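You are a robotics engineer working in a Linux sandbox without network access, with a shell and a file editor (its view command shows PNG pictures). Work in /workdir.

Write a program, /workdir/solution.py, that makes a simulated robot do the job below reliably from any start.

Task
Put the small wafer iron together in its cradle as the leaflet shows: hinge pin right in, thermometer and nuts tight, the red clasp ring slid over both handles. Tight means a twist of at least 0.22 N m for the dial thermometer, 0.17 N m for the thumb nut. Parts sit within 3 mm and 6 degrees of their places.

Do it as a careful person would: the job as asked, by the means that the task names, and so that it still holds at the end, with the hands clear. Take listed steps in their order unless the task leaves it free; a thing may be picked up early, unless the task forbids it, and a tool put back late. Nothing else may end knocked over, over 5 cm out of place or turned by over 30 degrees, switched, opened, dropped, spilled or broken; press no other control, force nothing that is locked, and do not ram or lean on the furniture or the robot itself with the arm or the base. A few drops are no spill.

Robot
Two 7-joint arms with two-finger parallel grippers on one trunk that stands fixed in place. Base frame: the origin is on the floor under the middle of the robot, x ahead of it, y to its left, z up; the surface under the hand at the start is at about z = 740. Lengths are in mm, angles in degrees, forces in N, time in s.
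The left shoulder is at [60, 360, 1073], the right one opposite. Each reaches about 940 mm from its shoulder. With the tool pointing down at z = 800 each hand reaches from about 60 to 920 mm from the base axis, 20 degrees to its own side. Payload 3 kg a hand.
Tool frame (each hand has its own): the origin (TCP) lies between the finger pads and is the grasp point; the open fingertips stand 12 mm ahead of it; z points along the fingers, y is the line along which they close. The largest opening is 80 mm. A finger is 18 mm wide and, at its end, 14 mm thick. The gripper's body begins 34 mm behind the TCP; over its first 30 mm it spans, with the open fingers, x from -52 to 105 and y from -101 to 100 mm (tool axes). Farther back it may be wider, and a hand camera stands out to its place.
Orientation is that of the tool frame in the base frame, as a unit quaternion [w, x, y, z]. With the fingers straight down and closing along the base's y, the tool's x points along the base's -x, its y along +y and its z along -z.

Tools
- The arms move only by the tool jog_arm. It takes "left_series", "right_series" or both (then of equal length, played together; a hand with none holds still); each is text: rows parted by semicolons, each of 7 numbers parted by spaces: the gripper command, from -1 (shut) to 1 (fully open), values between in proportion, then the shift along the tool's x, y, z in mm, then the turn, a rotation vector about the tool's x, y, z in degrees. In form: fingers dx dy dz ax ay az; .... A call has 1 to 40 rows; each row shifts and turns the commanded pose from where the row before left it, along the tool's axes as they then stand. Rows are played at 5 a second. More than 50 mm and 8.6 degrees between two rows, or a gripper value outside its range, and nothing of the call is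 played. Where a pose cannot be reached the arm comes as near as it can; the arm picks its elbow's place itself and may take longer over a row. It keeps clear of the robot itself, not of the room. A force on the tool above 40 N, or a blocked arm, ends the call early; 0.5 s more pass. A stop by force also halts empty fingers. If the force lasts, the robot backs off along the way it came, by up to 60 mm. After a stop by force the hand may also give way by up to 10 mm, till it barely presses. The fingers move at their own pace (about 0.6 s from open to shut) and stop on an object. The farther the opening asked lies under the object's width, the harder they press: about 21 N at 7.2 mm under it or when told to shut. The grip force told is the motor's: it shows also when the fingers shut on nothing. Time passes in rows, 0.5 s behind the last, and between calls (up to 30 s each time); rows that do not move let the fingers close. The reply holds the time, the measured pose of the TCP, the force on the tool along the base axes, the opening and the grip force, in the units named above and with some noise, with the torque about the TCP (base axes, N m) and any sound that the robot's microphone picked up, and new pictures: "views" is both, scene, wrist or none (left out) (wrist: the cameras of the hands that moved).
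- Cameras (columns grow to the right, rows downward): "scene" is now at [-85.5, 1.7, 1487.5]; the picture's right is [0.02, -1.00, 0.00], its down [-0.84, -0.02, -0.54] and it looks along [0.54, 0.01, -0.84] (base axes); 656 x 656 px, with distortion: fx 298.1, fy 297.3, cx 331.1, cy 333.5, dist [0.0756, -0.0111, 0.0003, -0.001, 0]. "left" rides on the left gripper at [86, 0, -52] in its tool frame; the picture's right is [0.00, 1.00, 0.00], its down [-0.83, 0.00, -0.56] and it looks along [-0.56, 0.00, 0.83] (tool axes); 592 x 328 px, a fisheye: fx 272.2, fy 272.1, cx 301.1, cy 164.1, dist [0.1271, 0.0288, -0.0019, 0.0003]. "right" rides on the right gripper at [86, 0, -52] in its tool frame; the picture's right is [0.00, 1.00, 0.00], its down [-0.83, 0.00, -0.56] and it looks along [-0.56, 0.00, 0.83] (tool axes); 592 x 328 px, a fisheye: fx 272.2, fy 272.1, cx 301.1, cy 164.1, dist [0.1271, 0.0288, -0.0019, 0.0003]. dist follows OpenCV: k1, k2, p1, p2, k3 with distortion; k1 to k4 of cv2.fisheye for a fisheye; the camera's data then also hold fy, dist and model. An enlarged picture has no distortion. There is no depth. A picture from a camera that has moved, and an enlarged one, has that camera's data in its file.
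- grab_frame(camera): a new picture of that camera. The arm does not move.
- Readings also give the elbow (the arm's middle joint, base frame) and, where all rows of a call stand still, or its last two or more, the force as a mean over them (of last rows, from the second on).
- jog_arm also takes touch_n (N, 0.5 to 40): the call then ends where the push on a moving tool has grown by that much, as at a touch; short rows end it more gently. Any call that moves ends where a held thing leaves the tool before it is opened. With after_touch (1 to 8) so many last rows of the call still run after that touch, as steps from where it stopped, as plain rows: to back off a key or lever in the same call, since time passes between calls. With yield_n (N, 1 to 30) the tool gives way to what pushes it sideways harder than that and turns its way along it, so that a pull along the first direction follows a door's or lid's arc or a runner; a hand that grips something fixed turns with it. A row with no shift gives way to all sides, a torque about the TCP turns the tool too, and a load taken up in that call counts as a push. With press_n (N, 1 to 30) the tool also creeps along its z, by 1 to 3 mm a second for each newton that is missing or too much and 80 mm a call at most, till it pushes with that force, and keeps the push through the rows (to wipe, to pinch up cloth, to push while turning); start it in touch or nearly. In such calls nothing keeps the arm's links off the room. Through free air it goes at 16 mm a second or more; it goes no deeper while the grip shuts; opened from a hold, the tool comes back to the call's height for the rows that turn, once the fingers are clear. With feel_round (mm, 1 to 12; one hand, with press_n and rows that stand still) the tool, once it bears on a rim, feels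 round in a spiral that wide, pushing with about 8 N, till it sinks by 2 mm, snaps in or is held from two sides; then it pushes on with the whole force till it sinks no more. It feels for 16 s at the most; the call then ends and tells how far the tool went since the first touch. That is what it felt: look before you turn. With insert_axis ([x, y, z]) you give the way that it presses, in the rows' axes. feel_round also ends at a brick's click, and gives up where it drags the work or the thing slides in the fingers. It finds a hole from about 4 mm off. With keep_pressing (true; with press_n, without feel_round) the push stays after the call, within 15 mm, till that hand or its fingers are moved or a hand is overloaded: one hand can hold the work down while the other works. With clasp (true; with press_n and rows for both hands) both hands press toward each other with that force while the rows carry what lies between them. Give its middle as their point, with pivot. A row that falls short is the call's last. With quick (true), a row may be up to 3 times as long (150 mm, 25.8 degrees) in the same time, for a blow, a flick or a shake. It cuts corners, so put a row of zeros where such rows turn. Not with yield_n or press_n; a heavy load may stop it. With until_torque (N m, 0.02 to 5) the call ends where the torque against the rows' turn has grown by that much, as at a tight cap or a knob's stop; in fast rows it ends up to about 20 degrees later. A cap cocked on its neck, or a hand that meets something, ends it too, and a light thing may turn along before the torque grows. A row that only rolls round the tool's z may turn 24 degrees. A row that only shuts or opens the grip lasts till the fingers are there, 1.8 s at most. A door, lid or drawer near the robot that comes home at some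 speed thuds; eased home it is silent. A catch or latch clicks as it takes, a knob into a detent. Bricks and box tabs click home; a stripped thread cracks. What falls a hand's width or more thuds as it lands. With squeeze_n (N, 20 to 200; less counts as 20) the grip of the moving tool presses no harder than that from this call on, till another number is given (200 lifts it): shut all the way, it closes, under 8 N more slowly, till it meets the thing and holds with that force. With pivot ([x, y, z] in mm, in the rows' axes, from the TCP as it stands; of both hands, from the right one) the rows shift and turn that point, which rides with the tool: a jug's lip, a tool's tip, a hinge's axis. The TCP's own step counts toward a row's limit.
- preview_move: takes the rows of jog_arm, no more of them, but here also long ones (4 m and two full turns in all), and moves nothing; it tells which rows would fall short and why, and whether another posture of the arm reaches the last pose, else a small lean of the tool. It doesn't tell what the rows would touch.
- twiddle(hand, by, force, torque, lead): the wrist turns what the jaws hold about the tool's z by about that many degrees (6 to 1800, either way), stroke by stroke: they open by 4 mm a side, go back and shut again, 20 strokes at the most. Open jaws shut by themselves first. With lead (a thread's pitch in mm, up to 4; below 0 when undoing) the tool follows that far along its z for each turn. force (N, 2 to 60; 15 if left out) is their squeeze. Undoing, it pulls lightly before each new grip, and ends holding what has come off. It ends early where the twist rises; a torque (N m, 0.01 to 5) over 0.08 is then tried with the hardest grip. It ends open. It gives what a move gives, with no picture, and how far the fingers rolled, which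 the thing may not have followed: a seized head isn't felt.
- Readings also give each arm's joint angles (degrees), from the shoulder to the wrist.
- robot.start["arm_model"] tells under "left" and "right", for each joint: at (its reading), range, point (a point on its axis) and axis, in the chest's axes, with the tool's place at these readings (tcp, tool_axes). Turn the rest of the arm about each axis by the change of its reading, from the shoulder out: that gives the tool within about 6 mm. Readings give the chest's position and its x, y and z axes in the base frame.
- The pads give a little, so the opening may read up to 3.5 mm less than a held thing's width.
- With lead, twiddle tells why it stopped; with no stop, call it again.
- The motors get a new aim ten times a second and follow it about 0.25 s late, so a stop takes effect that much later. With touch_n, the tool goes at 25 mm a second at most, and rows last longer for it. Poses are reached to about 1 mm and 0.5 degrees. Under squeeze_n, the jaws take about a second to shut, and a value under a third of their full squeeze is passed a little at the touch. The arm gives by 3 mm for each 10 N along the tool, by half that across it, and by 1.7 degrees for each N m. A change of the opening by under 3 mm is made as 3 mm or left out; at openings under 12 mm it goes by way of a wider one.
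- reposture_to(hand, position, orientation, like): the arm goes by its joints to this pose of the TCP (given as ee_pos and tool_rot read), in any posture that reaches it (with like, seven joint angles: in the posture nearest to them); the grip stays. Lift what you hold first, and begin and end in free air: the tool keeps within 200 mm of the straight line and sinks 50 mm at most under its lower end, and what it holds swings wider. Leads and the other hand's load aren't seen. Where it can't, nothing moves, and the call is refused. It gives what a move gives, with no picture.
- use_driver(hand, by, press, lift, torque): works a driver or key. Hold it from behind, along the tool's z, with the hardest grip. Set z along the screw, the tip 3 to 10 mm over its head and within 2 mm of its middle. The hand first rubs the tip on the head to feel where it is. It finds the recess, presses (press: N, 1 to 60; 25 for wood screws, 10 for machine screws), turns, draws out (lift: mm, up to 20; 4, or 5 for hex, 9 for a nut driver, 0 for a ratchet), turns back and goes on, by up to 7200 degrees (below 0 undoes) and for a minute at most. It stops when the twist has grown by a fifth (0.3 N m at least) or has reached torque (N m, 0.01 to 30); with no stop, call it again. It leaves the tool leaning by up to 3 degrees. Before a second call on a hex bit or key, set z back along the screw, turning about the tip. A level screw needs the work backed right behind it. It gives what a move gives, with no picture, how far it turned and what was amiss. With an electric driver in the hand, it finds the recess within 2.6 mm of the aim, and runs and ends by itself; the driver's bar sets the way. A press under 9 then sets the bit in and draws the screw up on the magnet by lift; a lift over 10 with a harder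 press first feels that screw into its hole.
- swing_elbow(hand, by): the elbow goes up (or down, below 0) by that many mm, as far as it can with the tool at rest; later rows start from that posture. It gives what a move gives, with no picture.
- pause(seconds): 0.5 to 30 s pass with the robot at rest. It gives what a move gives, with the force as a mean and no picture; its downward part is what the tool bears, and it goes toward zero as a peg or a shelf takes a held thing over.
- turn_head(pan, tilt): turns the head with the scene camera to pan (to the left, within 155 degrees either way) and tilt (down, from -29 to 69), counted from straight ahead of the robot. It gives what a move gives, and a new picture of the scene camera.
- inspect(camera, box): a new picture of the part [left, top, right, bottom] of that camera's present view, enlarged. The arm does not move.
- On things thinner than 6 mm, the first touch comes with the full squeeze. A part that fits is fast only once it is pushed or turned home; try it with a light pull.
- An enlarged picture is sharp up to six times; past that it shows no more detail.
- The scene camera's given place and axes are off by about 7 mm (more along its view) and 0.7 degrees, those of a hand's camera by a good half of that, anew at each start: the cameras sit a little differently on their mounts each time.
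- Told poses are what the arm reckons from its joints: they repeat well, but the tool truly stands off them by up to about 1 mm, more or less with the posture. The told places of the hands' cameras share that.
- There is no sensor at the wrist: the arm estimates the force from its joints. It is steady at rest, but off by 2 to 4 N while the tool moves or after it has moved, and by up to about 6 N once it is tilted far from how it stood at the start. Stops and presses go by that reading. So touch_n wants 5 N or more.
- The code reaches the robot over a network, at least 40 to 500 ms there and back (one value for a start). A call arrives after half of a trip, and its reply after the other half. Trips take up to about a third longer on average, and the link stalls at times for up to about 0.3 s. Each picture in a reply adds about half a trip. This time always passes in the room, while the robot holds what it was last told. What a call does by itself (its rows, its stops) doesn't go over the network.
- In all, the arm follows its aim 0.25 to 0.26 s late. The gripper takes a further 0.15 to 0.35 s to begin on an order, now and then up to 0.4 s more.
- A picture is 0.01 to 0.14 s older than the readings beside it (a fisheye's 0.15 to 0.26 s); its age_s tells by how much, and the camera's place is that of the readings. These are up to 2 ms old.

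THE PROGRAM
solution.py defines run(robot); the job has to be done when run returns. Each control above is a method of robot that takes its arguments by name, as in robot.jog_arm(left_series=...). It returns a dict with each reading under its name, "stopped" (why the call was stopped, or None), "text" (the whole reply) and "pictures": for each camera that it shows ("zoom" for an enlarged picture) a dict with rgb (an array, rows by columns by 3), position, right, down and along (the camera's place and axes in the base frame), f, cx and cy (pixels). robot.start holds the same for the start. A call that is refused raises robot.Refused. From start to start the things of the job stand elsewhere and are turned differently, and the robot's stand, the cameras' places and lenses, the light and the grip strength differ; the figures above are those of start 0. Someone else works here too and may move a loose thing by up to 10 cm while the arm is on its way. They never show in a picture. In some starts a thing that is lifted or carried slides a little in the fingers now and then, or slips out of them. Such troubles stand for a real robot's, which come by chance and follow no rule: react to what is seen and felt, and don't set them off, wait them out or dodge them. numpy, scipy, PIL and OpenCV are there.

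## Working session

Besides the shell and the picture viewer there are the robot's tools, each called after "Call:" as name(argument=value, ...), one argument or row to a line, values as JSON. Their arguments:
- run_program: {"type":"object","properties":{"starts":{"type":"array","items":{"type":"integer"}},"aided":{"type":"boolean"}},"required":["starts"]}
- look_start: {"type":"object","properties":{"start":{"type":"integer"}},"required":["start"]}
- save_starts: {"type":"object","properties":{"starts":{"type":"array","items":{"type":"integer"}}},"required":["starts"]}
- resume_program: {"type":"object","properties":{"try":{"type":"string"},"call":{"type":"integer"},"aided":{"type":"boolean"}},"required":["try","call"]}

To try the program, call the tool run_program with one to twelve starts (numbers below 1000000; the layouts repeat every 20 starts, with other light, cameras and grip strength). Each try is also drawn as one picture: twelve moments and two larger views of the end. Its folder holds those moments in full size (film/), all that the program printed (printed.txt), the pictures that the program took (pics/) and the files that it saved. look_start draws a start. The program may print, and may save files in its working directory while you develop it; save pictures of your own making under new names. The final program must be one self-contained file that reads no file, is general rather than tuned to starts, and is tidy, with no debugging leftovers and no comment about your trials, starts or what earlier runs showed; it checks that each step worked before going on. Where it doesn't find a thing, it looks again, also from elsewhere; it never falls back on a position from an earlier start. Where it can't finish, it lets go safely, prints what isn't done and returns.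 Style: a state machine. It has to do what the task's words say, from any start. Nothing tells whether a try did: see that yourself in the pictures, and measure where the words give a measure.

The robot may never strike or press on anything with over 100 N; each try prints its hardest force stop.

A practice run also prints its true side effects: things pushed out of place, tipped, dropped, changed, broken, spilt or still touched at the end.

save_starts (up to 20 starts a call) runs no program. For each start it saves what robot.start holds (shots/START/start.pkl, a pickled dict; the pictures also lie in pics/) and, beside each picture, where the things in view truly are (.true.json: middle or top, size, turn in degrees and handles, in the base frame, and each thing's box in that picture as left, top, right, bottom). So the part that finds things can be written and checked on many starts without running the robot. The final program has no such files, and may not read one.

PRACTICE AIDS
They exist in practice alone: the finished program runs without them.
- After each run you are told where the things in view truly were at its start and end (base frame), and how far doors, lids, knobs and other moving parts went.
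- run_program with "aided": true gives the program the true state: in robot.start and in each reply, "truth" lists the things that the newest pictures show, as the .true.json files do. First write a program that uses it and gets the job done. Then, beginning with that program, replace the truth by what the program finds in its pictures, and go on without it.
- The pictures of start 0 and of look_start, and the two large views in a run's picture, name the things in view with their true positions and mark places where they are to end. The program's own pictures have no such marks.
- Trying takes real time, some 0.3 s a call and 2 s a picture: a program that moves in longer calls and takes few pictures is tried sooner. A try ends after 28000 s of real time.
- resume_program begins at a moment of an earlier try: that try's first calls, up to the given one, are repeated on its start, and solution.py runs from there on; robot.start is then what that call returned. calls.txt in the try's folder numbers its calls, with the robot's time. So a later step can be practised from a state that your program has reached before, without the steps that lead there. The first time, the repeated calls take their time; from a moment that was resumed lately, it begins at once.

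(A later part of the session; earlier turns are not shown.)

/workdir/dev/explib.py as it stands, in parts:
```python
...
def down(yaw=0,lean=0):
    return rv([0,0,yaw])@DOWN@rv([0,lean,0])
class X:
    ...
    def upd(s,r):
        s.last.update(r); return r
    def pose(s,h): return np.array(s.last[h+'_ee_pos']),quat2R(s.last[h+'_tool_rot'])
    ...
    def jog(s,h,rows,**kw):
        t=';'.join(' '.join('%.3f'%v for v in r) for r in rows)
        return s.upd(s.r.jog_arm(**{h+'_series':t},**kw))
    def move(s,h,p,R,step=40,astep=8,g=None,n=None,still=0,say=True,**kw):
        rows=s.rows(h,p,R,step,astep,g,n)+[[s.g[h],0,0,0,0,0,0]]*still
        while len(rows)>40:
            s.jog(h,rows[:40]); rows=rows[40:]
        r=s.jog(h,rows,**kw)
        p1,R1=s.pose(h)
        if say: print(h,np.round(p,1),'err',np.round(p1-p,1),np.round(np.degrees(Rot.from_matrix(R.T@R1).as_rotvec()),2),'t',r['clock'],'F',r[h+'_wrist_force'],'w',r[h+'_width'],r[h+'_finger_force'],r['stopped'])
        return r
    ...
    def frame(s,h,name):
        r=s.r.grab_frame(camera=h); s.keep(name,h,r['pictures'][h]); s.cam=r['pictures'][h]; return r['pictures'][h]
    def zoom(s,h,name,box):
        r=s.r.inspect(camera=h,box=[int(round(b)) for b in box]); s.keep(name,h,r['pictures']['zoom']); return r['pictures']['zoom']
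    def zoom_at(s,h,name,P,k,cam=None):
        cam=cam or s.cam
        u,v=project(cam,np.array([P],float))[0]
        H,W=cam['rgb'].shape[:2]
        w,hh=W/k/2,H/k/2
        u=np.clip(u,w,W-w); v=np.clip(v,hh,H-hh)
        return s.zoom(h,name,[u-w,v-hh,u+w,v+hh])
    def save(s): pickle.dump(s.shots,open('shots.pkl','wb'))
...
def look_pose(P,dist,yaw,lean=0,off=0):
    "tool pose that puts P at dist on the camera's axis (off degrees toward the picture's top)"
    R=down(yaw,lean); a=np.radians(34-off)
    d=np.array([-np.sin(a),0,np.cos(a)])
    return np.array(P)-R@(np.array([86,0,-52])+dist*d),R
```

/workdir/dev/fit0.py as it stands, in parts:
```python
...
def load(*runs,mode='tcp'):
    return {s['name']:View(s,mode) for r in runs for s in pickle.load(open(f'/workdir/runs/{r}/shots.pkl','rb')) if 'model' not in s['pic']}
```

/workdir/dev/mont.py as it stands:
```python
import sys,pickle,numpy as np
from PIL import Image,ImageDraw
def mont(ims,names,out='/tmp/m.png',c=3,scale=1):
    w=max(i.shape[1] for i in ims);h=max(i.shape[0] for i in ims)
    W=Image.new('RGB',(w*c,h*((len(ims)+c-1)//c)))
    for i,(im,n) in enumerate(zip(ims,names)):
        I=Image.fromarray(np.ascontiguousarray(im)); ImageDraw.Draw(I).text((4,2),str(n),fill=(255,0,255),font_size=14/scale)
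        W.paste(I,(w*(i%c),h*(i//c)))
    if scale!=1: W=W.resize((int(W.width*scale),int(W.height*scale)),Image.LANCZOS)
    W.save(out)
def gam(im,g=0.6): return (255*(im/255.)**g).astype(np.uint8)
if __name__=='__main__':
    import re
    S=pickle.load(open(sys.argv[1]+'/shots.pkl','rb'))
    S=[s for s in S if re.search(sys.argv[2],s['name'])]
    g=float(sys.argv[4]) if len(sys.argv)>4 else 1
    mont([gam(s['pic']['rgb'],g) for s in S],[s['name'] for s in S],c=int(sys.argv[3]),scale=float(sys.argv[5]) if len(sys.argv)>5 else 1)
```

View /tmp/m.png

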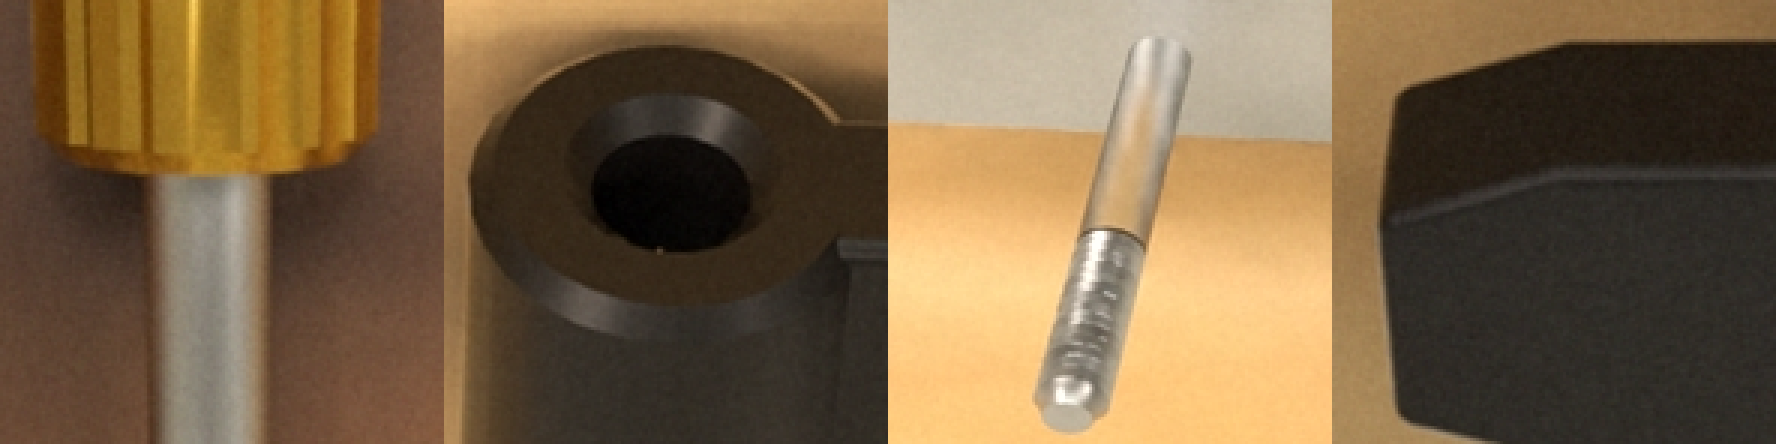

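```bash
cd /workdir/dev && cat >> explib.py <<'E'
def brief(r,h,tag=''):
    print(tag,'t',r['clock'],r[h+'_ee_pos'],r[h+'_tool_rot'],'F',r[h+'_wrist_force'],'T',r[h+'_wrist_torque'],'w',r[h+'_width'],r[h+'_finger_force'],'|',r['stopped'])
    extra=[l for l in r['text'].split('\n') if not l.startswith(('clock','left_','right_','chest','head pan','left joints','right joints'))]
    if extra: print('    ',' / '.join(extra)[:600])
def G(w): return w/40-1
def grip(x,h,w,tag='grip',**kw):
    x.g[h]=G(w); r=x.jog(h,[[x.g[h],0,0,0,0,0,0]]*1,**kw); brief(r,h,tag); return r
def go(x,h,p,R,tag=None,**kw):
    r=x.move(h,p,R,say=False,**kw)
    if tag: brief(r,h,tag)
    return r
def pz(x,h,s=1,tag='pause'):
    r=x.upd(x.r.pause(seconds=s)); brief(r,h,tag); return r
def shot(x,h,name,P=None,k=1.2):
    c=x.frame(h,name)
    if P is None: P=x.pose(h)[0]
    x.zoom_at(h,name+'z',P,k)
E
cat > e3.py <<'E'
def run(robot):
    x=X(robot); h='left'
    go(x,'right',[450,-450,1000],down(0))
    go(x,h,[397,181.5,830],down(-4),g=G(45),still=1)
    go(x,h,[397,181.5,765.5],down(-4),'down',step=15,still=2)
    pz(x,h)
    grip(x,h,0)
    shot(x,h,'a')
    go(x,h,[397,181.5,785],down(-4),'lift',step=4,still=2)
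    pz(x,h)
    shot(x,h,'b')
    go(x,h,[397,181.5,870],down(-4),'lift',step=15,still=2)
    go(x,h,[420,150,870],down(-90),'turn',astep=5,still=2)
    go(x,h,[450,120,870],down(-179),'turn',astep=5,still=2)
    go(x,h,[591.5,75.5,830],down(-180),'over',step=20,still=2)
    pz(x,h)
    shot(x,h,'c')
    c=x.frame('scene','sc'); x.zoom_at('scene','scz',[592,0,800],4.5,c)
    x.save()
E
cat explib.py e3.py > ../solution.py
```

```text
(no output)
```

Call:
run_program(
  starts=[0],
)

```text
start 0: the program ran to its end; ended at 34 s after 20 calls; force stops 0; side effects: si upper is still touched; picture: runs/005_start0/film.png
truly, at the start (base frame, mm): upper baking plate middle [404.0, 263.0, 766.0], turned 86.0 degrees; hinge pin middle [424.0, -180.0, 756.0], turned -90.0 degrees; heat cover middle [663.0, 318.0, 751.0], turned -4.0 degrees; handle grip middle [588.0, -388.0, 747.0], turned 124.0 degrees; clasp ring middle [447.0, -456.0, 754.0], turned 148.0 degrees; heat spacer middle [364.0, -48.0, 745.0], turned -113.0 degrees; heat spacer middle [477.0, -66.0, 745.0], turned -14.0 degrees; dial thermometer middle [643.0, -254.0, 752.0], turned 140.0 degrees; thumb nut middle [457.0, -250.0, 754.0], turned -90.0 degrees; thumb nut middle [413.0, -399.0, 746.0], turned 157.0 degrees; iron parts board middle [427.0, -245.0, 746.0], turned -90.0 degrees; small iron lower half middle [592.0, -5.0, 779.0], turned -90.0 degrees; leaflet middle [823.0, -14.0, 873.0], turned -95.0 degrees; pan support middle [582.0, 577.0, 775.0], turned -90.0 degrees; pan support middle [622.0, 577.0, 775.0], turned -90.0 degrees; pan support middle [542.0, 577.0, 775.0], turned -90.0 degrees
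truly, at the end (base frame, mm): upper baking plate middle [592.0, -7.0, 830.0], turned -90.0 degrees; hinge pin middle [424.0, -180.0, 756.0], turned -90.0 degrees; heat cover middle [663.0, 318.0, 751.0], turned -4.0 degrees; handle grip middle [588.0, -388.0, 747.0], turned 124.0 degrees; clasp ring middle [447.0, -456.0, 754.0], turned 148.0 degrees; heat spacer middle [364.0, -48.0, 745.0], turned -113.0 degrees; heat spacer middle [477.0, -66.0, 745.0], turned -14.0 degrees; dial thermometer middle [643.0, -254.0, 752.0], turned 140.0 degrees; thumb nut middle [457.0, -250.0, 754.0], turned -90.0 degrees; thumb nut middle [413.0, -399.0, 746.0], turned 157.0 degrees; small iron lower half middle [592.0, -5.0, 779.0], turned -90.0 degrees; leaflet middle [823.0, -14.0, 873.0], turned -95.0 degrees; take-home box lid flap middle [502.0, -622.0, 741.0], turned to 0.0 degrees (shut 90.0, open 0.0); iron parts board middle [427.0, -245.0, 746.0], turned -90.0 degrees; take-home box left lid wing middle [398.0, -718.0, 741.0], turned to 0.0 degrees (shut 90.0, open 0.0); take-home box lid middle [502.0, -720.0, 741.0], turned to 0.0 degrees (shut 90.0, open 0.0)
truly, parts that move: take-home box lid flap turns from 90 (shut) to 0 (open) degrees: 0 at the start, 0 to 0 on the way, 0 at the end; take-home box left lid wing turns from 90 (shut) to 0 (open) degrees: 0 at the start, 0 to 0 on the way, 0 at the end; take-home box lid turns from 90 (shut) to 0 (open) degrees: 0 at the start, 0 to 0 on the way, 0 at the end; take-home box right lid wing turns from 90 (shut) to 0 (open) degrees: 0 at the start, 0 to 0 on the way, 0 at the end
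down t 7.0 [396.9, 182.5, 765.6] [0.0, 0.035, 0.999, 0.0] F [-1.0, 0.8, 2.3] T [-0.06, -0.02, 0.05] w 45.0 0.1 | None
pause t 8.8 [396.9, 182.5, 765.6] [0.0, 0.035, 0.999, 0.0] F [-0.7, 0.7, 1.5] T [-0.09, -0.02, 0.05] w 45.0 0.0 | None
grip t 10.6 [397.4, 182.1, 765.7] [0.001, 0.035, 0.999, 0.0] F [0.6, 0.3, 1.1] T [-0.1, -0.15, 0.06] w 21.4 21.2 | None
lift t 13.5 [396.7, 182.1, 784.3] [0.001, 0.035, 0.999, -0.001] F [-0.7, 1.4, -6.2] T [-0.25, -0.09, -0.03] w 21.4 20.8 | None
pause t 15.3 [396.7, 182.1, 784.3] [0.001, 0.035, 0.999, -0.001] F [-0.6, 1.6, -6.3] T [-0.26, -0.09, -0.03] w 21.4 20.8 | None
lift t 18.4 [396.9, 180.5, 870.0] [-0.002, 0.035, 0.999, 0.002] F [-0.9, 1.2, -6.0] T [-0.26, -0.11, -0.02] w 21.4 21.0 | None
turn t 23.4 [420.2, 150.3, 869.7] [-0.001, 0.709, 0.705, 0.0] F [-1.3, 0.7, -4.5] T [-0.07, -0.05, -0.06] w 21.4 21.2 | None
turn t 28.1 [450.2, 120.0, 869.8] [-0.001, 1.0, 0.013, 0.002] F [-0.8, 1.0, -4.9] T [-0.05, -0.02, 0.05] w 21.4 20.8 | None
over t 30.8 [591.4, 75.2, 830.1] [0.001, 1.0, 0.0, -0.003] F [-2.2, -1.6, -5.0] T [0.1, -0.26, -0.04] w 21.4 21.3 | None
pause t 32.6 [591.3, 75.2, 830.2] [0.001, 1.0, 0.0, -0.003] F [-2.2, -1.5, -5.1] T [0.1, -0.26, -0.06] w 21.4 20.9 | None
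```

```bash
cd /workdir/dev; python3 mont.py ../runs/005_start0 'z$' 4 0.8 0.7; tail -3 ../runs/005_start0/calls.txt
```

```text
18 33.2 s inspect
19 33.5 s grab_frame
20 33.9 s inspect
```

View /tmp/m.png

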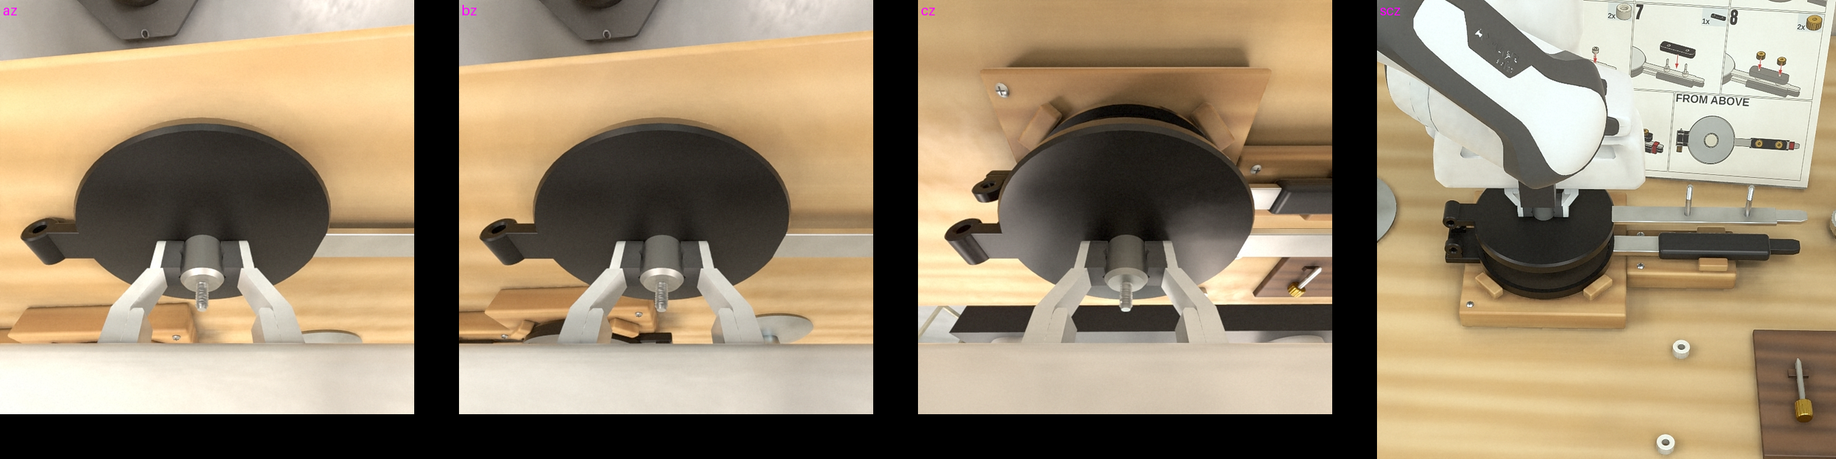

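```bash
cd /workdir/dev && cat > e4.py <<'E'
def run(robot):
    x=X(robot); h='left'; x.g[h]=-1
    pz(x,h,.5)
    go(x,h,[591.5,75.5,815],down(-180),'over',step=5,still=1)
    go(x,h,[591.5,75.5,815],down(-180),'again',still=1)
    go(x,h,[591.5,75.5,815],down(-180),'again',still=1)
    go(x,h,[591.5,75.5,795],down(-180),'touch',step=1.5,touch_n=10)
    pz(x,h)
    grip(x,h,45,'open')
    go(x,h,[591.5,75.5,880],down(-180),step=25)
    go(x,h,[560,150,900],down(0),still=1)
    for i,(P,d,yaw,lean,off,k) in enumerate([([592,0,790],300,0,0,15,1.4),([592,169,785],140,0,0,-15,5),([592,169,785],170,-90,0,-10,5),([592,75,800],150,0,0,-12,4),([592,75,800],170,70,0,10,4)]):
        go(x,h,*look_pose(P,d,yaw,lean,off),still=1); shot(x,h,f'pl{i}',P,k)
    go(x,h,[400,450,1000],down(0))
    h='right'
    go(x,h,[398,-180,800],down(0),g=G(35),still=1)
    go(x,h,[398,-180,761.5],down(0),step=10,still=1)
    go(x,h,[398,-180,761.5],down(0),'at pin',still=1)
    grip(x,h,0)
    shot(x,h,'pin0',[424,-180,756],2.5)
    go(x,h,[398,-180,860],down(0),step=20)
    go(x,h,[500,169,860],down(0))
    go(x,h,[503,169.3,790.4],down(0),step=15,still=1)
    go(x,h,[503,169.3,790.4],down(0),'before',still=1)
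    shot(x,h,'pin1',[540,169,784],2.5)
    x.zoom_at(h,'pin2z',[565,169,784],6)
    for X_ in (515,530,545,556,566):
        go(x,h,[X_,169.3,790.4],down(0),'push',step=2,touch_n=20)
    pz(x,h)
    shot(x,h,'pin3',[575,169,784],3)
    grip(x,h,30,'open')
    go(x,h,[555,169,880],down(0),step=20)
    go(x,h,*look_pose([592,169,785],170,0,0,25),still=1); shot(x,h,'pin4',[585,169,785],4)
    x.save()
E
cat explib.py e4.py > ../solution.py
```

```text
(no output)
```

Call:
resume_program(
  try="005_start0",
  call=16,
)

```text
start 0: the program ran to its end; ended at 162 s after 56 calls; force stops 2, the hardest at 42 N; side effects: none; picture: runs/006_start0/film.png
truly, at the start (base frame, mm): upper baking plate middle [404.0, 263.0, 766.0], turned 86.0 degrees; hinge pin middle [424.0, -180.0, 756.0], turned -90.0 degrees; heat cover middle [663.0, 318.0, 751.0], turned -4.0 degrees; handle grip middle [588.0, -388.0, 747.0], turned 124.0 degrees; clasp ring middle [447.0, -456.0, 754.0], turned 148.0 degrees; heat spacer middle [364.0, -48.0, 745.0], turned -113.0 degrees; heat spacer middle [477.0, -66.0, 745.0], turned -14.0 degrees; dial thermometer middle [643.0, -254.0, 752.0], turned 140.0 degrees; thumb nut middle [457.0, -250.0, 754.0], turned -90.0 degrees; thumb nut middle [413.0, -399.0, 746.0], turned 157.0 degrees; iron parts board middle [427.0, -245.0, 746.0], turned -90.0 degrees; small iron lower half middle [592.0, -5.0, 779.0], turned -90.0 degrees; leaflet middle [823.0, -14.0, 873.0], turned -95.0 degrees; pan support middle [582.0, 577.0, 775.0], turned -90.0 degrees; pan support middle [622.0, 577.0, 775.0], turned -90.0 degrees; pan support middle [542.0, 577.0, 775.0], turned -90.0 degrees
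truly, at the end (base frame, mm): upper baking plate middle [592.0, -7.0, 801.0], turned -90.0 degrees; hinge pin middle [390.0, -186.0, 754.0], turned 11.0 degrees; heat cover middle [663.0, 318.0, 751.0], turned -4.0 degrees; handle grip middle [588.0, -388.0, 747.0], turned 124.0 degrees; clasp ring middle [447.0, -456.0, 754.0], turned 148.0 degrees; heat spacer middle [364.0, -48.0, 745.0], turned -113.0 degrees; heat spacer middle [477.0, -66.0, 745.0], turned -14.0 degrees; dial thermometer middle [643.0, -254.0, 752.0], turned 140.0 degrees; thumb nut middle [457.0, -250.0, 754.0], turned -90.0 degrees; thumb nut middle [413.0, -399.0, 746.0], turned 157.0 degrees; small iron lower half middle [592.0, -6.0, 779.0], turned -90.0 degrees; leaflet middle [823.0, -14.0, 873.0], turned -95.0 degrees; iron parts board middle [427.0, -245.0, 746.0], turned -90.0 degrees
truly, parts that move: take-home box lid flap turns from 90 (shut) to 0 (open) degrees: 0 at the start, 0 to 0 on the way, 0 at the end; take-home box left lid wing turns from 90 (shut) to 0 (open) degrees: 0 at the start, 0 to 0 on the way, 0 at the end; take-home box lid turns from 90 (shut) to 0 (open) degrees: 0 at the start, 0 to 0 on the way, 0 at the end; take-home box right lid wing turns from 90 (shut) to 0 (open) degrees: 0 at the start, 0 to 0 on the way, 0 at the end
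ool got
     stopped in row 14 (left hand): the force on the tool changed by as much as was asked; the commanded pose now lies on the row's line, as far along as the tool got
pause t 43.1 [590.9, 75.3, 800.8] [0.0, 1.0, 0.0, 0.0] F [-1.7, 0.3, -4.1] T [-0.23, -0.24, -0.02] w 21.4 20.9 | None
open t 44.5 [591.0, 75.3, 800.9] [0.0, 1.0, 0.0, 0.001] F [-1.3, 0.6, -0.8] T [-0.14, -0.16, 0.03] w 44.6 0.1 | None
at pin t 65.1 [399.7, -180.2, 768.0] [-0.001, 0.001, 1.0, -0.006] F [0.6, 1.2, 3.1] T [-0.17, -0.01, 0.14] w 35.0 0.0 | stopped in row 2 (right hand): the force on the tool passed its limit at 42 N (the readings are from after the stop); the commanded pose is now the measured one
     stops so far: 1, the hardest at 42 N / stopped in row 2 (right hand): the force on the tool passed its limit at 42 N (the readings are from after the stop); the commanded pose is now the measured one
grip t 66.5 [399.4, -180.1, 768.3] [0.0, 0.001, 1.0, -0.004] F [-0.6, 0.7, 1.1] T [-0.1, -0.04, 0.09] w 0.0 15.1 | None
     stops so far: 1, the hardest at 42 N
before t 73.5 [464.7, 58.1, 844.9] [0.013, -0.011, 1.0, 0.009] F [-9.9, -6.9, 3.6] T [0.8, -0.91, 0.61] w 0.0 0.1 | None
     right hand out of reach, approached as far as the arm can: row 1 (row 1: the arm would meet the other arm; short by 32.0 mm and 1.0 degrees) / stops so far: 2, the hardest at 42 N
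push t 89.5 [464.7, 58.1, 844.9] [0.013, -0.011, 1.0, 0.009] F [-9.9, -6.9, 3.7] T [0.79, -0.92, 0.61] w 0.0 0.0 | None
     stops so far: 2, the hardest at 42 N
push t 105.1 [464.7, 58.1, 844.9] [0.013, -0.011, 1.0, 0.009] F [-9.8, -6.9, 3.7] T [0.84, -0.91, 0.61] w 0.0 0.1 | None
     stops so far: 2, the hardest at 42 N
push t 121.4 [464.7, 58.1, 844.9] [0.013, -0.01, 1.0, 0.008] F [-9.9, -7.0, 3.7] T [0.82, -0.91, 0.63] w 0.0 0.0 | None
     stops so far: 2, the hardest at 42 N
push t 138.3 [464.7, 58.1, 844.9] [0.013, -0.01, 1.0, 0.008] F [-9.8, -6.9, 3.6] T [0.8, -0.91, 0.62] w 0.0 0.1 | None
     stops so far: 2, the hardest at 42 N
push t 155.8 [464.7, 58.1, 844.9] [0.013, -0.01, 1.0, 0.008] F [-9.8, -6.9, 3.6] T [0.82, -0.92, 0.64] w 0.0 0.0 | None
     stops so far: 2, the hardest at 42 N
pause t 157.6 [464.7, 58.1, 844.9] [0.013, -0.01, 1.0, 0.008] F [-9.8, -6.8, 3.6] T [0.79, -0.91, 0.64] w 0.0 0.0 | None
     stops so far: 2, the hardest at 42 N
open t 159.7 [464.9, 58.2, 844.6] [0.014, -0.011, 1.0, 0.01] F [-9.4, -6.2, 3.7] T [0.75, -0.92, 0.66] w 30.1 0.1 | None
     stops so far: 2, the hardest at 42 N
```

```bash
cd /workdir/dev; head -c 1800 ../runs/006_start0/printed.txt; ls ../runs/006_start0/film; python3 - <<'E'
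import pickle,glob,numpy as np
from PIL import Image
from mont import *
S=pickle.load(open('../runs/006_start0/shots.pkl','rb'))
for s in S[::2]: print(s['name'],s['pos'],s['q'])
F=sorted(glob.glob('../runs/006_start0/film/*'))
ims=[np.array(Image.open(F[i]).convert('RGB').resize((592,592))) for i in (4,8)]
K=[s for s in S if s['name'] in('pl0z','pl1z','pl2z','pl3z','pl4z','pin0z')]
mont(ims+[gam(s['pic']['rgb'],.7) for s in K],['','']+[s['name'] for s in K],c=4,scale=.75)
E
```

```text
pause t 33.8 [591.5, 74.9, 829.9] [0.001, 1.0, 0.0, -0.003] F [-2.0, -1.7, -5.1] T [0.11, -0.24, -0.06] w 21.4 21.1 | None
over t 35.4 [591.4, 75.6, 814.8] [0.0, 1.0, -0.004, 0.002] F [-0.5, -0.7, -5.2] T [0.01, -0.04, 0.01] w 21.4 21.3 | None
again t 36.6 [591.8, 75.7, 815.5] [-0.001, 1.0, 0.0, 0.002] F [-0.5, 0.0, -5.7] T [0.15, -0.02, -0.08] w 21.4 21.0 | None
again t 37.7 [591.4, 75.4, 815.0] [0.003, 1.0, 0.0, -0.003] F [-0.7, 0.7, -5.7] T [-0.11, -0.04, -0.01] w 21.4 20.6 | None
touch t 41.4 [591.9, 75.1, 800.9] [0.0, 1.0, 0.0, 0.001] F [-2.0, 1.1, -2.9] T [-0.2, -0.18, -0.07] w 21.4 20.3 | stopped in row 14 (left hand): the force on the tool changed by as much as was asked; the commanded pose now lies on the row's line, as far along as the tool got
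     stopped in row 14 (left hand): the force on the tool changed by as much as was asked; the commanded pose now lies on the row's line, as far along as the tool got
pause t 43.1 [590.9, 75.3, 800.8] [0.0, 1.0, 0.0, 0.0] F [-1.7, 0.3, -4.1] T [-0.23, -0.24, -0.02] w 21.4 20.9 | None
open t 44.5 [591.0, 75.3, 800.9] [0.0, 1.0, 0.0, 0.001] F [-1.3, 0.6, -0.8] T [-0.14, -0.16, 0.03] w 44.6 0.1 | None
at pin t 65.1 [399.7, -180.2, 768.0] [-0.001, 0.001, 1.0, -0.006] F [0.6, 1.2, 3.1] T [-0.17, -0.01, 0.14] w 35.0 0.0 | stopped in row 2 (right hand): the force on the tool passed its limit at 42 N (the readings are from after the stop); the commanded pose is now the measured one
     stops so far: 1, the hardest at 42 N / stopped in row 2 (right hand): the force on the tool passed its limit at 42 N (the readings are from after the stop); the commanded pose is now the measured one
grip t 66.5 [399.4, -180.1, 768.3] [0.0, 0.001, 1.0, -0.004] F [-0.6, 0.7, 1.1] T [-0.1, -0.04, 0.09] w 0.0 15.1 | None
     stops so far: 1, the h00_0s.png
01_14s.png
02_31s.png
03_43s.png
04_56s.png
05_67s.png
06_83s.png
07_98s.png
08_114s.png
09_130s.png
10_147s.png
11_162s.png
pl0 [574.4, 115.0, 892.2] [-46.2, 88.8, 92.7, 116.6, -87.8, 92.0, -208.6]
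pl1 [574.1, 115.6, 891.7] [-45.5, 98.8, 97.4, 116.8, -94.7, 100.6, -208.6]
pl2 [573.9, 115.5, 891.8] [-45.5, 98.7, 97.4, 116.8, -94.7, 100.7, -208.6]
pl3 [573.9, 115.4, 891.8] [-45.5, 98.7, 97.4, 116.8, -94.7, 100.7, -208.6]
pl4 [574.4, 115.5, 891.9] [-46.2, 89.4, 92.9, 116.5, -88.3, 92.6, -209.1]
pin0 [399.4, -180.1, 768.3] [19.7, 17.9, 4.7, 155.9, -16.0, 6.8, 40.1]
pin1 [464.7, 58.1, 844.9] [28.5, 26.1, 17.1, 121.4, -14.5, 32.5, 54.8]
pin2z [464.7, 58.1, 844.9] [28.5, 26.1, 17.1, 121.4, -14.5, 32.5, 54.8]
pin3z [464.7, 58.1, 844.9] [28.5, 26.1, 17.1, 121.4, -14.5, 32.5, 54.8]
pin4z [464.9, 58.2, 844.6] [28.5, 26.2, 17.1, 121.5, -14.6, 32.2, 54.8]
```

View /tmp/m.png

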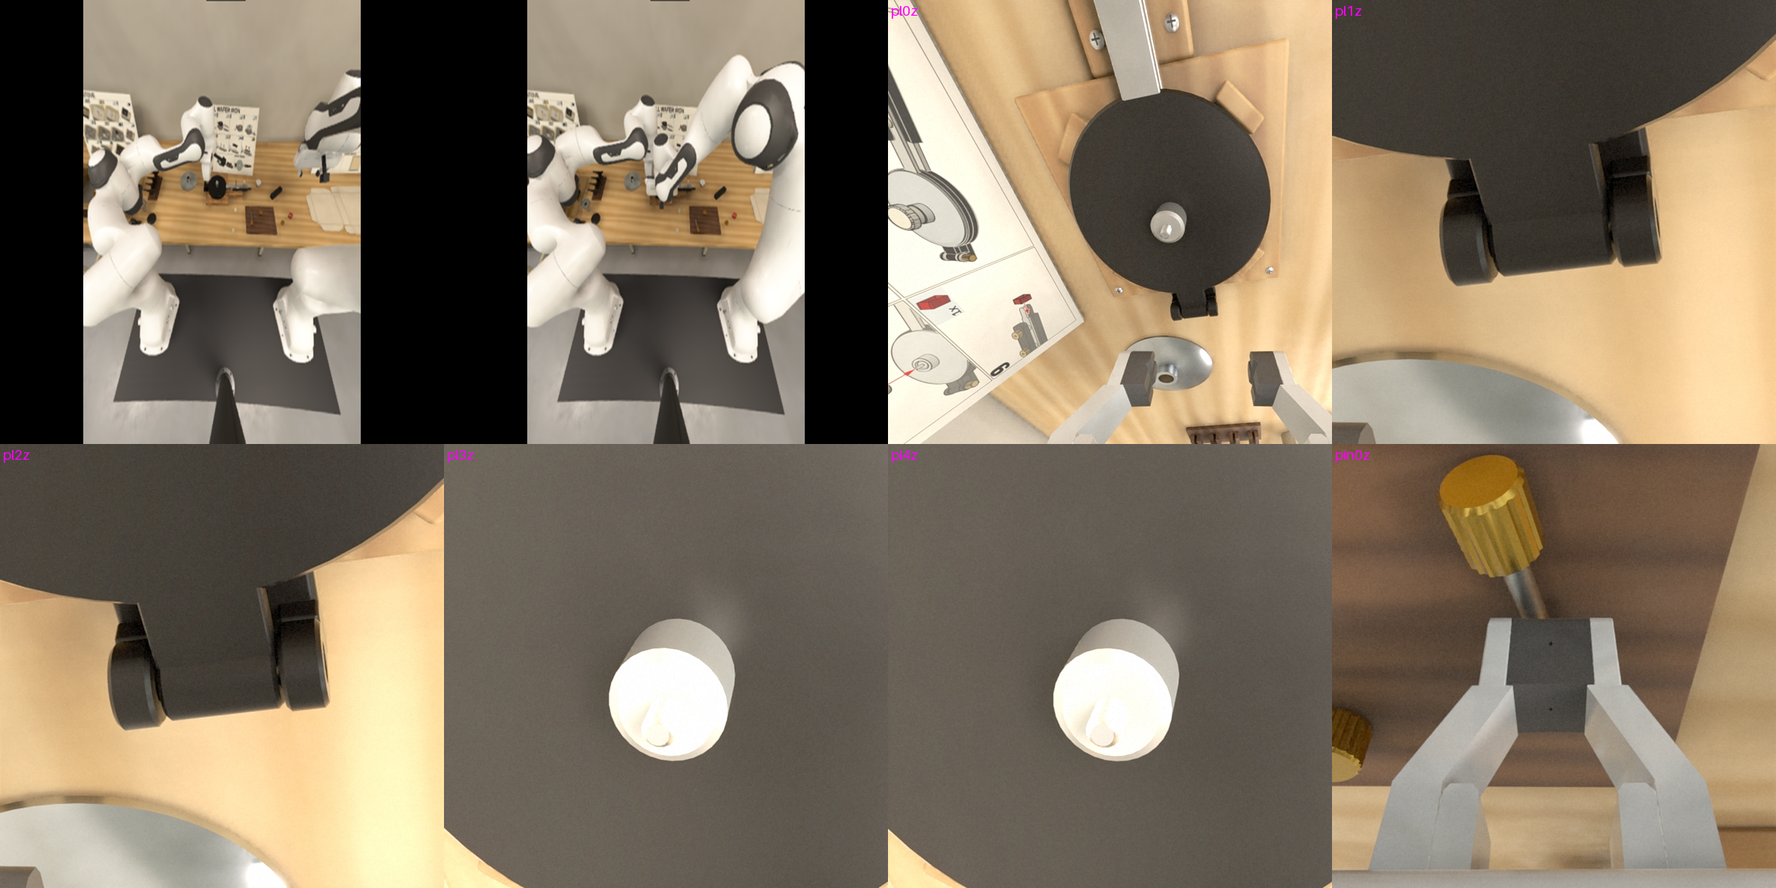

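```bash
cd /workdir/dev && cat > e5.py <<'E'
def run(robot):
    x=X(robot); h='right'; log=open('log.txt','w')
    go(x,'left',[400,560,1000],down(0))
    go(x,h,[540,-520,850],down(-90),still=2)
    p0,R0=x.pose(h); aim=np.zeros(3)
    for d in [(0,0,0),(0,0,0),(0,0,30),(0,0,0),(.3,0,0),(.3,0,0),(.3,0,0),(.3,0,0),(-.3,0,0),(-.3,0,0),(0,.5,0),(0,.5,0),(0,-.5,0),(0,0,.5),(0,0,-.5),(30,0,0),(0,0,0),(-30,0,0),(0,30,0),(0,-30,0),(0,0,-30)]:
        r=x.jog(h,[[1,*d,0,0,0],[1,0,0,0,0,0,0]]); aim+=d
        p,R=x.pose(h); print(d,np.round(R0.T@(p-p0)-aim,1),np.round(np.degrees(Rot.from_matrix(R0.T@R).as_rotvec()),1),r[h+'_wrist_force'],file=log)
    for lean,w in [(0,80),(0,20),(-15,20),(-25,20),(-35,20),(35,20),(50,20),(60,20),(70,20),(80,20)]:
        go(x,h,[540,-520,850],down(-90,lean),g=G(w),still=1)
        go(x,h,[540,-520,805 if abs(lean)>5 else 765],down(-90,lean),step=20,still=2)
        r=go(x,h,[540,-520,745],down(-90,lean),step=3,touch_n=6)
        print('lean',lean,w,r[h+'_ee_pos'],r[h+'_tool_rot'],r[h+'_wrist_force'],r[h+'_wrist_torque'],r[h+'_joint angles'],r['stopped'] and r['stopped'][:60],file=log)
        if lean in(70,): shot(x,'scene','s',[540,-560,800],5)
        go(x,h,[540,-520,850],down(-90,lean),step=20)
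    go(x,h,[500,-300,950],down(-90),g=1)
    c=x.frame(h,'f')
    for b in ([-100,-200,692,500],[0,0,592,328],[200,-30,400,30],[560,100,660,200]):
        try:
            z=x.zoom(h,'bz',b); print(b,z['f'],z['cx'],z['cy'],z['rgb'].shape,file=log)
        except robot.Refused as e: print(b,e,file=log)
    x.save()
E
cat explib.py e5.py > ../solution.py
```

```text
(no output)
```

Call:
run_program(
  starts=[16],
)

```text
start 16: the program ran to its end; ended at 119 s after 71 calls; force stops 1, the hardest at 40 N; side effects: none; picture: runs/007_start16/film.png
truly, at the start (base frame, mm): upper baking plate middle [483.0, 225.0, 766.0], turned 79.0 degrees; hinge pin middle [524.0, -230.0, 756.0], turned -90.0 degrees; heat cover middle [687.0, 310.0, 751.0], turned 94.0 degrees; handle grip middle [531.0, -135.0, 747.0], turned 14.0 degrees; clasp ring middle [422.0, -380.0, 754.0], turned -71.0 degrees; heat spacer middle [564.0, -72.0, 745.0], turned 132.0 degrees; heat spacer middle [671.0, -388.0, 745.0], turned -150.0 degrees; dial thermometer middle [754.0, -353.0, 752.0], turned -31.0 degrees; thumb nut middle [557.0, -300.0, 754.0], turned -90.0 degrees; thumb nut middle [645.0, -343.0, 746.0], turned 86.0 degrees; iron parts board middle [527.0, -295.0, 746.0], turned -90.0 degrees; small iron lower half middle [692.0, -55.0, 779.0], turned -90.0 degrees; take-home box lid flap middle [602.0, -672.0, 741.0], turned to 0.0 degrees (shut 90.0, open 0.0)
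truly, at the end (base frame, mm): upper baking plate middle [483.0, 225.0, 766.0], turned 79.0 degrees; hinge pin middle [524.0, -230.0, 756.0], turned -90.0 degrees; heat cover middle [687.0, 310.0, 751.0], turned 94.0 degrees; handle grip middle [531.0, -135.0, 747.0], turned 14.0 degrees; clasp ring middle [422.0, -380.0, 754.0], turned -71.0 degrees; heat spacer middle [564.0, -72.0, 745.0], turned 132.0 degrees; heat spacer middle [671.0, -388.0, 745.0], turned -150.0 degrees; dial thermometer middle [754.0, -353.0, 752.0], turned -31.0 degrees; thumb nut middle [557.0, -300.0, 754.0], turned -90.0 degrees; thumb nut middle [645.0, -343.0, 746.0], turned 86.0 degrees; iron parts board middle [527.0, -295.0, 746.0], turned -90.0 degrees; gas knob middle [471.0, 585.0, 768.0], turned -90.0 degrees; knob rest middle [477.0, 585.0, 746.0], turned -90.0 degrees; burner cup middle [567.0, 555.0, 766.0], turned -90.0 degrees; burner cap middle [512.0, 485.0, 748.0], turned -90.0 degrees; pan support middle [642.0, 527.0, 775.0], turned -90.0 degrees
truly, parts that move: take-home box lid flap turns from 90 (shut) to 0 (open) degrees: 0 at the start, 0 to 0 on the way, 0 at the end; take-home box left lid wing turns from 90 (shut) to 0 (open) degrees: 0 at the start, 0 to 0 on the way, 0 at the end; take-home box lid turns from 90 (shut) to 0 (open) degrees: 0 at the start, 0 to 0 on the way, 0 at the end
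```

```bash
cd /workdir; cat runs/007_start16/log.txt
```

```text
(0, 0, 0) [ 0.1 -0.  -0.3] [ 0.1 -0.1  0. ] [-0.8, 0.5, 0.4]
(0, 0, 0) [ 0.1 -0.  -0.2] [ 0.1 -0.1  0. ] [-1.0, 0.5, 0.5]
(0, 0, 30) [-0.   0.3 -0.3] [ 0.1 -0.1  0. ] [0.0, -0.1, 0.0]
(0, 0, 0) [ 0.1  0.3 -0.3] [ 0.1 -0.1  0. ] [0.1, -0.1, 0.1]
(0.3, 0, 0) [-0.2  0.3 -0.3] [0. 0. 0.] [0.2, 0.0, 0.0]
(0.3, 0, 0) [ 0.4  0.6 -0.2] [ 0.1 -0.1  0. ] [-0.3, -1.0, 0.2]
(0.3, 0, 0) [ 0.1  0.5 -0.2] [0. 0. 0.] [-0.2, -1.1, 0.1]
(0.3, 0, 0) [-0.2  0.6 -0.2] [0. 0. 0.] [-0.2, -1.0, 0.1]
(-0.3, 0, 0) [ 0.1  0.6 -0.2] [0. 0. 0.] [-0.2, -0.9, 0.3]
(-0.3, 0, 0) [ 0.4  0.6 -0.2] [0. 0. 0.] [-0.3, -0.9, 0.0]
(0, 0.5, 0) [ 0.4  0.  -0.2] [0. 0. 0.] [-0.1, -0.9, 0.2]
(0, 0.5, 0) [ 0.6  0.3 -0.4] [0. 0. 0.] [-0.7, -0.7, -0.5]
(0, -0.5, 0) [ 0.4 -0.1 -0.4] [0. 0. 0.] [-0.1, -1.3, -0.1]
(0, 0, 0.5) [0.2 0.  0.2] [0. 0. 0.] [0.7, -0.6, -0.3]
(0, 0, -0.5) [ 0.5 -0.3 -0.2] [ 0.1 -0.1  0. ] [0.3, -0.6, -0.5]
(30, 0, 0) [ 0.6 -0.5 -0.3] [ 0.1 -0.1  0. ] [-0.6, -0.1, 0.0]
(0, 0, 0) [ 0.2 -0.6 -0.1] [0. 0. 0.] [-0.7, -0.3, -0.2]
(-30, 0, 0) [ 0.4 -0.2  0. ] [0. 0. 0.] [-1.7, 0.9, -0.8]
(0, 30, 0) [ 0.3 -0.2  0.3] [ 0.2 -0.   0. ] [-1.3, -0.7, -0.2]
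(0, -30, 0) [ 0.9 -0.1  0.2] [-0.1 -0.1 -0.2] [0.2, -0.7, 0.5]
(0, 0, -30) [ 0.3 -0.4 -0.4] [-0.1 -0.1 -0.2] [-1.5, -2.4, -0.5]
lean 0 80 [540.6, -520.5, 752.7] [0.0, 0.708, 0.706, 0.0] [-1.3, -0.8, 0.3] [0.09, 0.08, 0.0] [-12.0, 30.4, -5.1, 133.1, 8.9, 16.7, 65.2] stopped in row 7 (right hand): the force on the tool changed
lean 0 20 [539.4, -520.0, 752.6] [0.0, 0.708, 0.706, 0.0] [-1.8, 1.0, 1.7] [0.03, -0.06, 0.12] [-11.2, 30.4, -5.7, 133.3, 10.2, 16.8, 64.3] stopped in row 7 (right hand): the force on the tool changed
lean -15 20 [539.8, -520.0, 754.8] [0.093, 0.702, 0.701, -0.092] [-0.3, -0.1, 0.2] [-0.01, 0.09, 0.08] [5.2, 31.9, -21.1, 135.1, -18.1, 11.9, 95.0] stopped in row 19 (right hand): the force on the tool passed
lean -25 20 [538.9, -519.9, 755.1] [0.154, 0.691, 0.69, -0.154] [-1.6, 0.6, 1.0] [-0.11, 0.02, 0.15] [26.2, 38.3, -37.8, 135.9, -15.4, 10.4, 100.6] stopped in row 20 (right hand): the force on the tool change
lean -35 20 [539.7, -520.4, 757.0] [0.212, 0.675, 0.674, -0.212] [-0.3, 1.5, -0.2] [-0.14, 0.19, 0.07] [42.4, 48.2, -48.3, 136.0, -4.9, 10.6, 99.6] stopped in row 18 (right hand): the force on the tool change
lean 35 20 [539.7, -520.4, 755.4] [-0.214, 0.672, 0.676, 0.214] [1.3, -1.1, 0.6] [0.15, 0.19, 0.16] [-10.5, 37.1, -16.3, 118.3, 51.7, 56.9, 23.4] stopped in row 19 (right hand): the force on the tool change
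lean 50 20 [540.0, -520.4, 755.1] [-0.3, 0.639, 0.642, 0.299] [1.9, -1.9, 1.0] [0.29, 0.17, 0.41] [-17.7, 42.9, -14.3, 110.7, 53.8, 73.0, 20.3] stopped in row 20 (right hand): the force on the tool change
lean 60 20 [539.5, -520.4, 762.6] [-0.352, 0.614, 0.612, 0.352] [3.2, -3.6, 1.9] [0.14, 0.17, 0.5] [-22.5, 46.3, -12.5, 106.0, 54.6, 82.9, 19.8] stopped in row 16 (right hand): the force on the tool change
lean 70 20 [540.0, -520.3, 773.2] [-0.404, 0.581, 0.58, 0.403] [4.0, -2.8, 1.0] [0.22, 0.03, 0.51] [-27.1, 50.0, -10.3, 101.0, 55.2, 92.8, 20.1] stopped in row 13 (right hand): the force on the tool change
lean 80 20 [540.2, -519.6, 783.5] [-0.455, 0.54, 0.543, 0.454] [4.9, -3.3, 0.9] [0.2, 0.07, 0.63] [-31.5, 54.6, -7.7, 95.6, 56.0, 102.5, 20.9] stopped in row 9 (right hand): the force on the tool changed
[-100, -200, 692, 500] -100 is not a number from 0 to 592
[0, 0, 592, 328] 190.8 304.1 295.9 (592, 592, 3)
[200, -30, 400, 30] -30 is not a number from 0 to 328
[560, 100, 660, 200] 660 is not a number from 0 to 592
```

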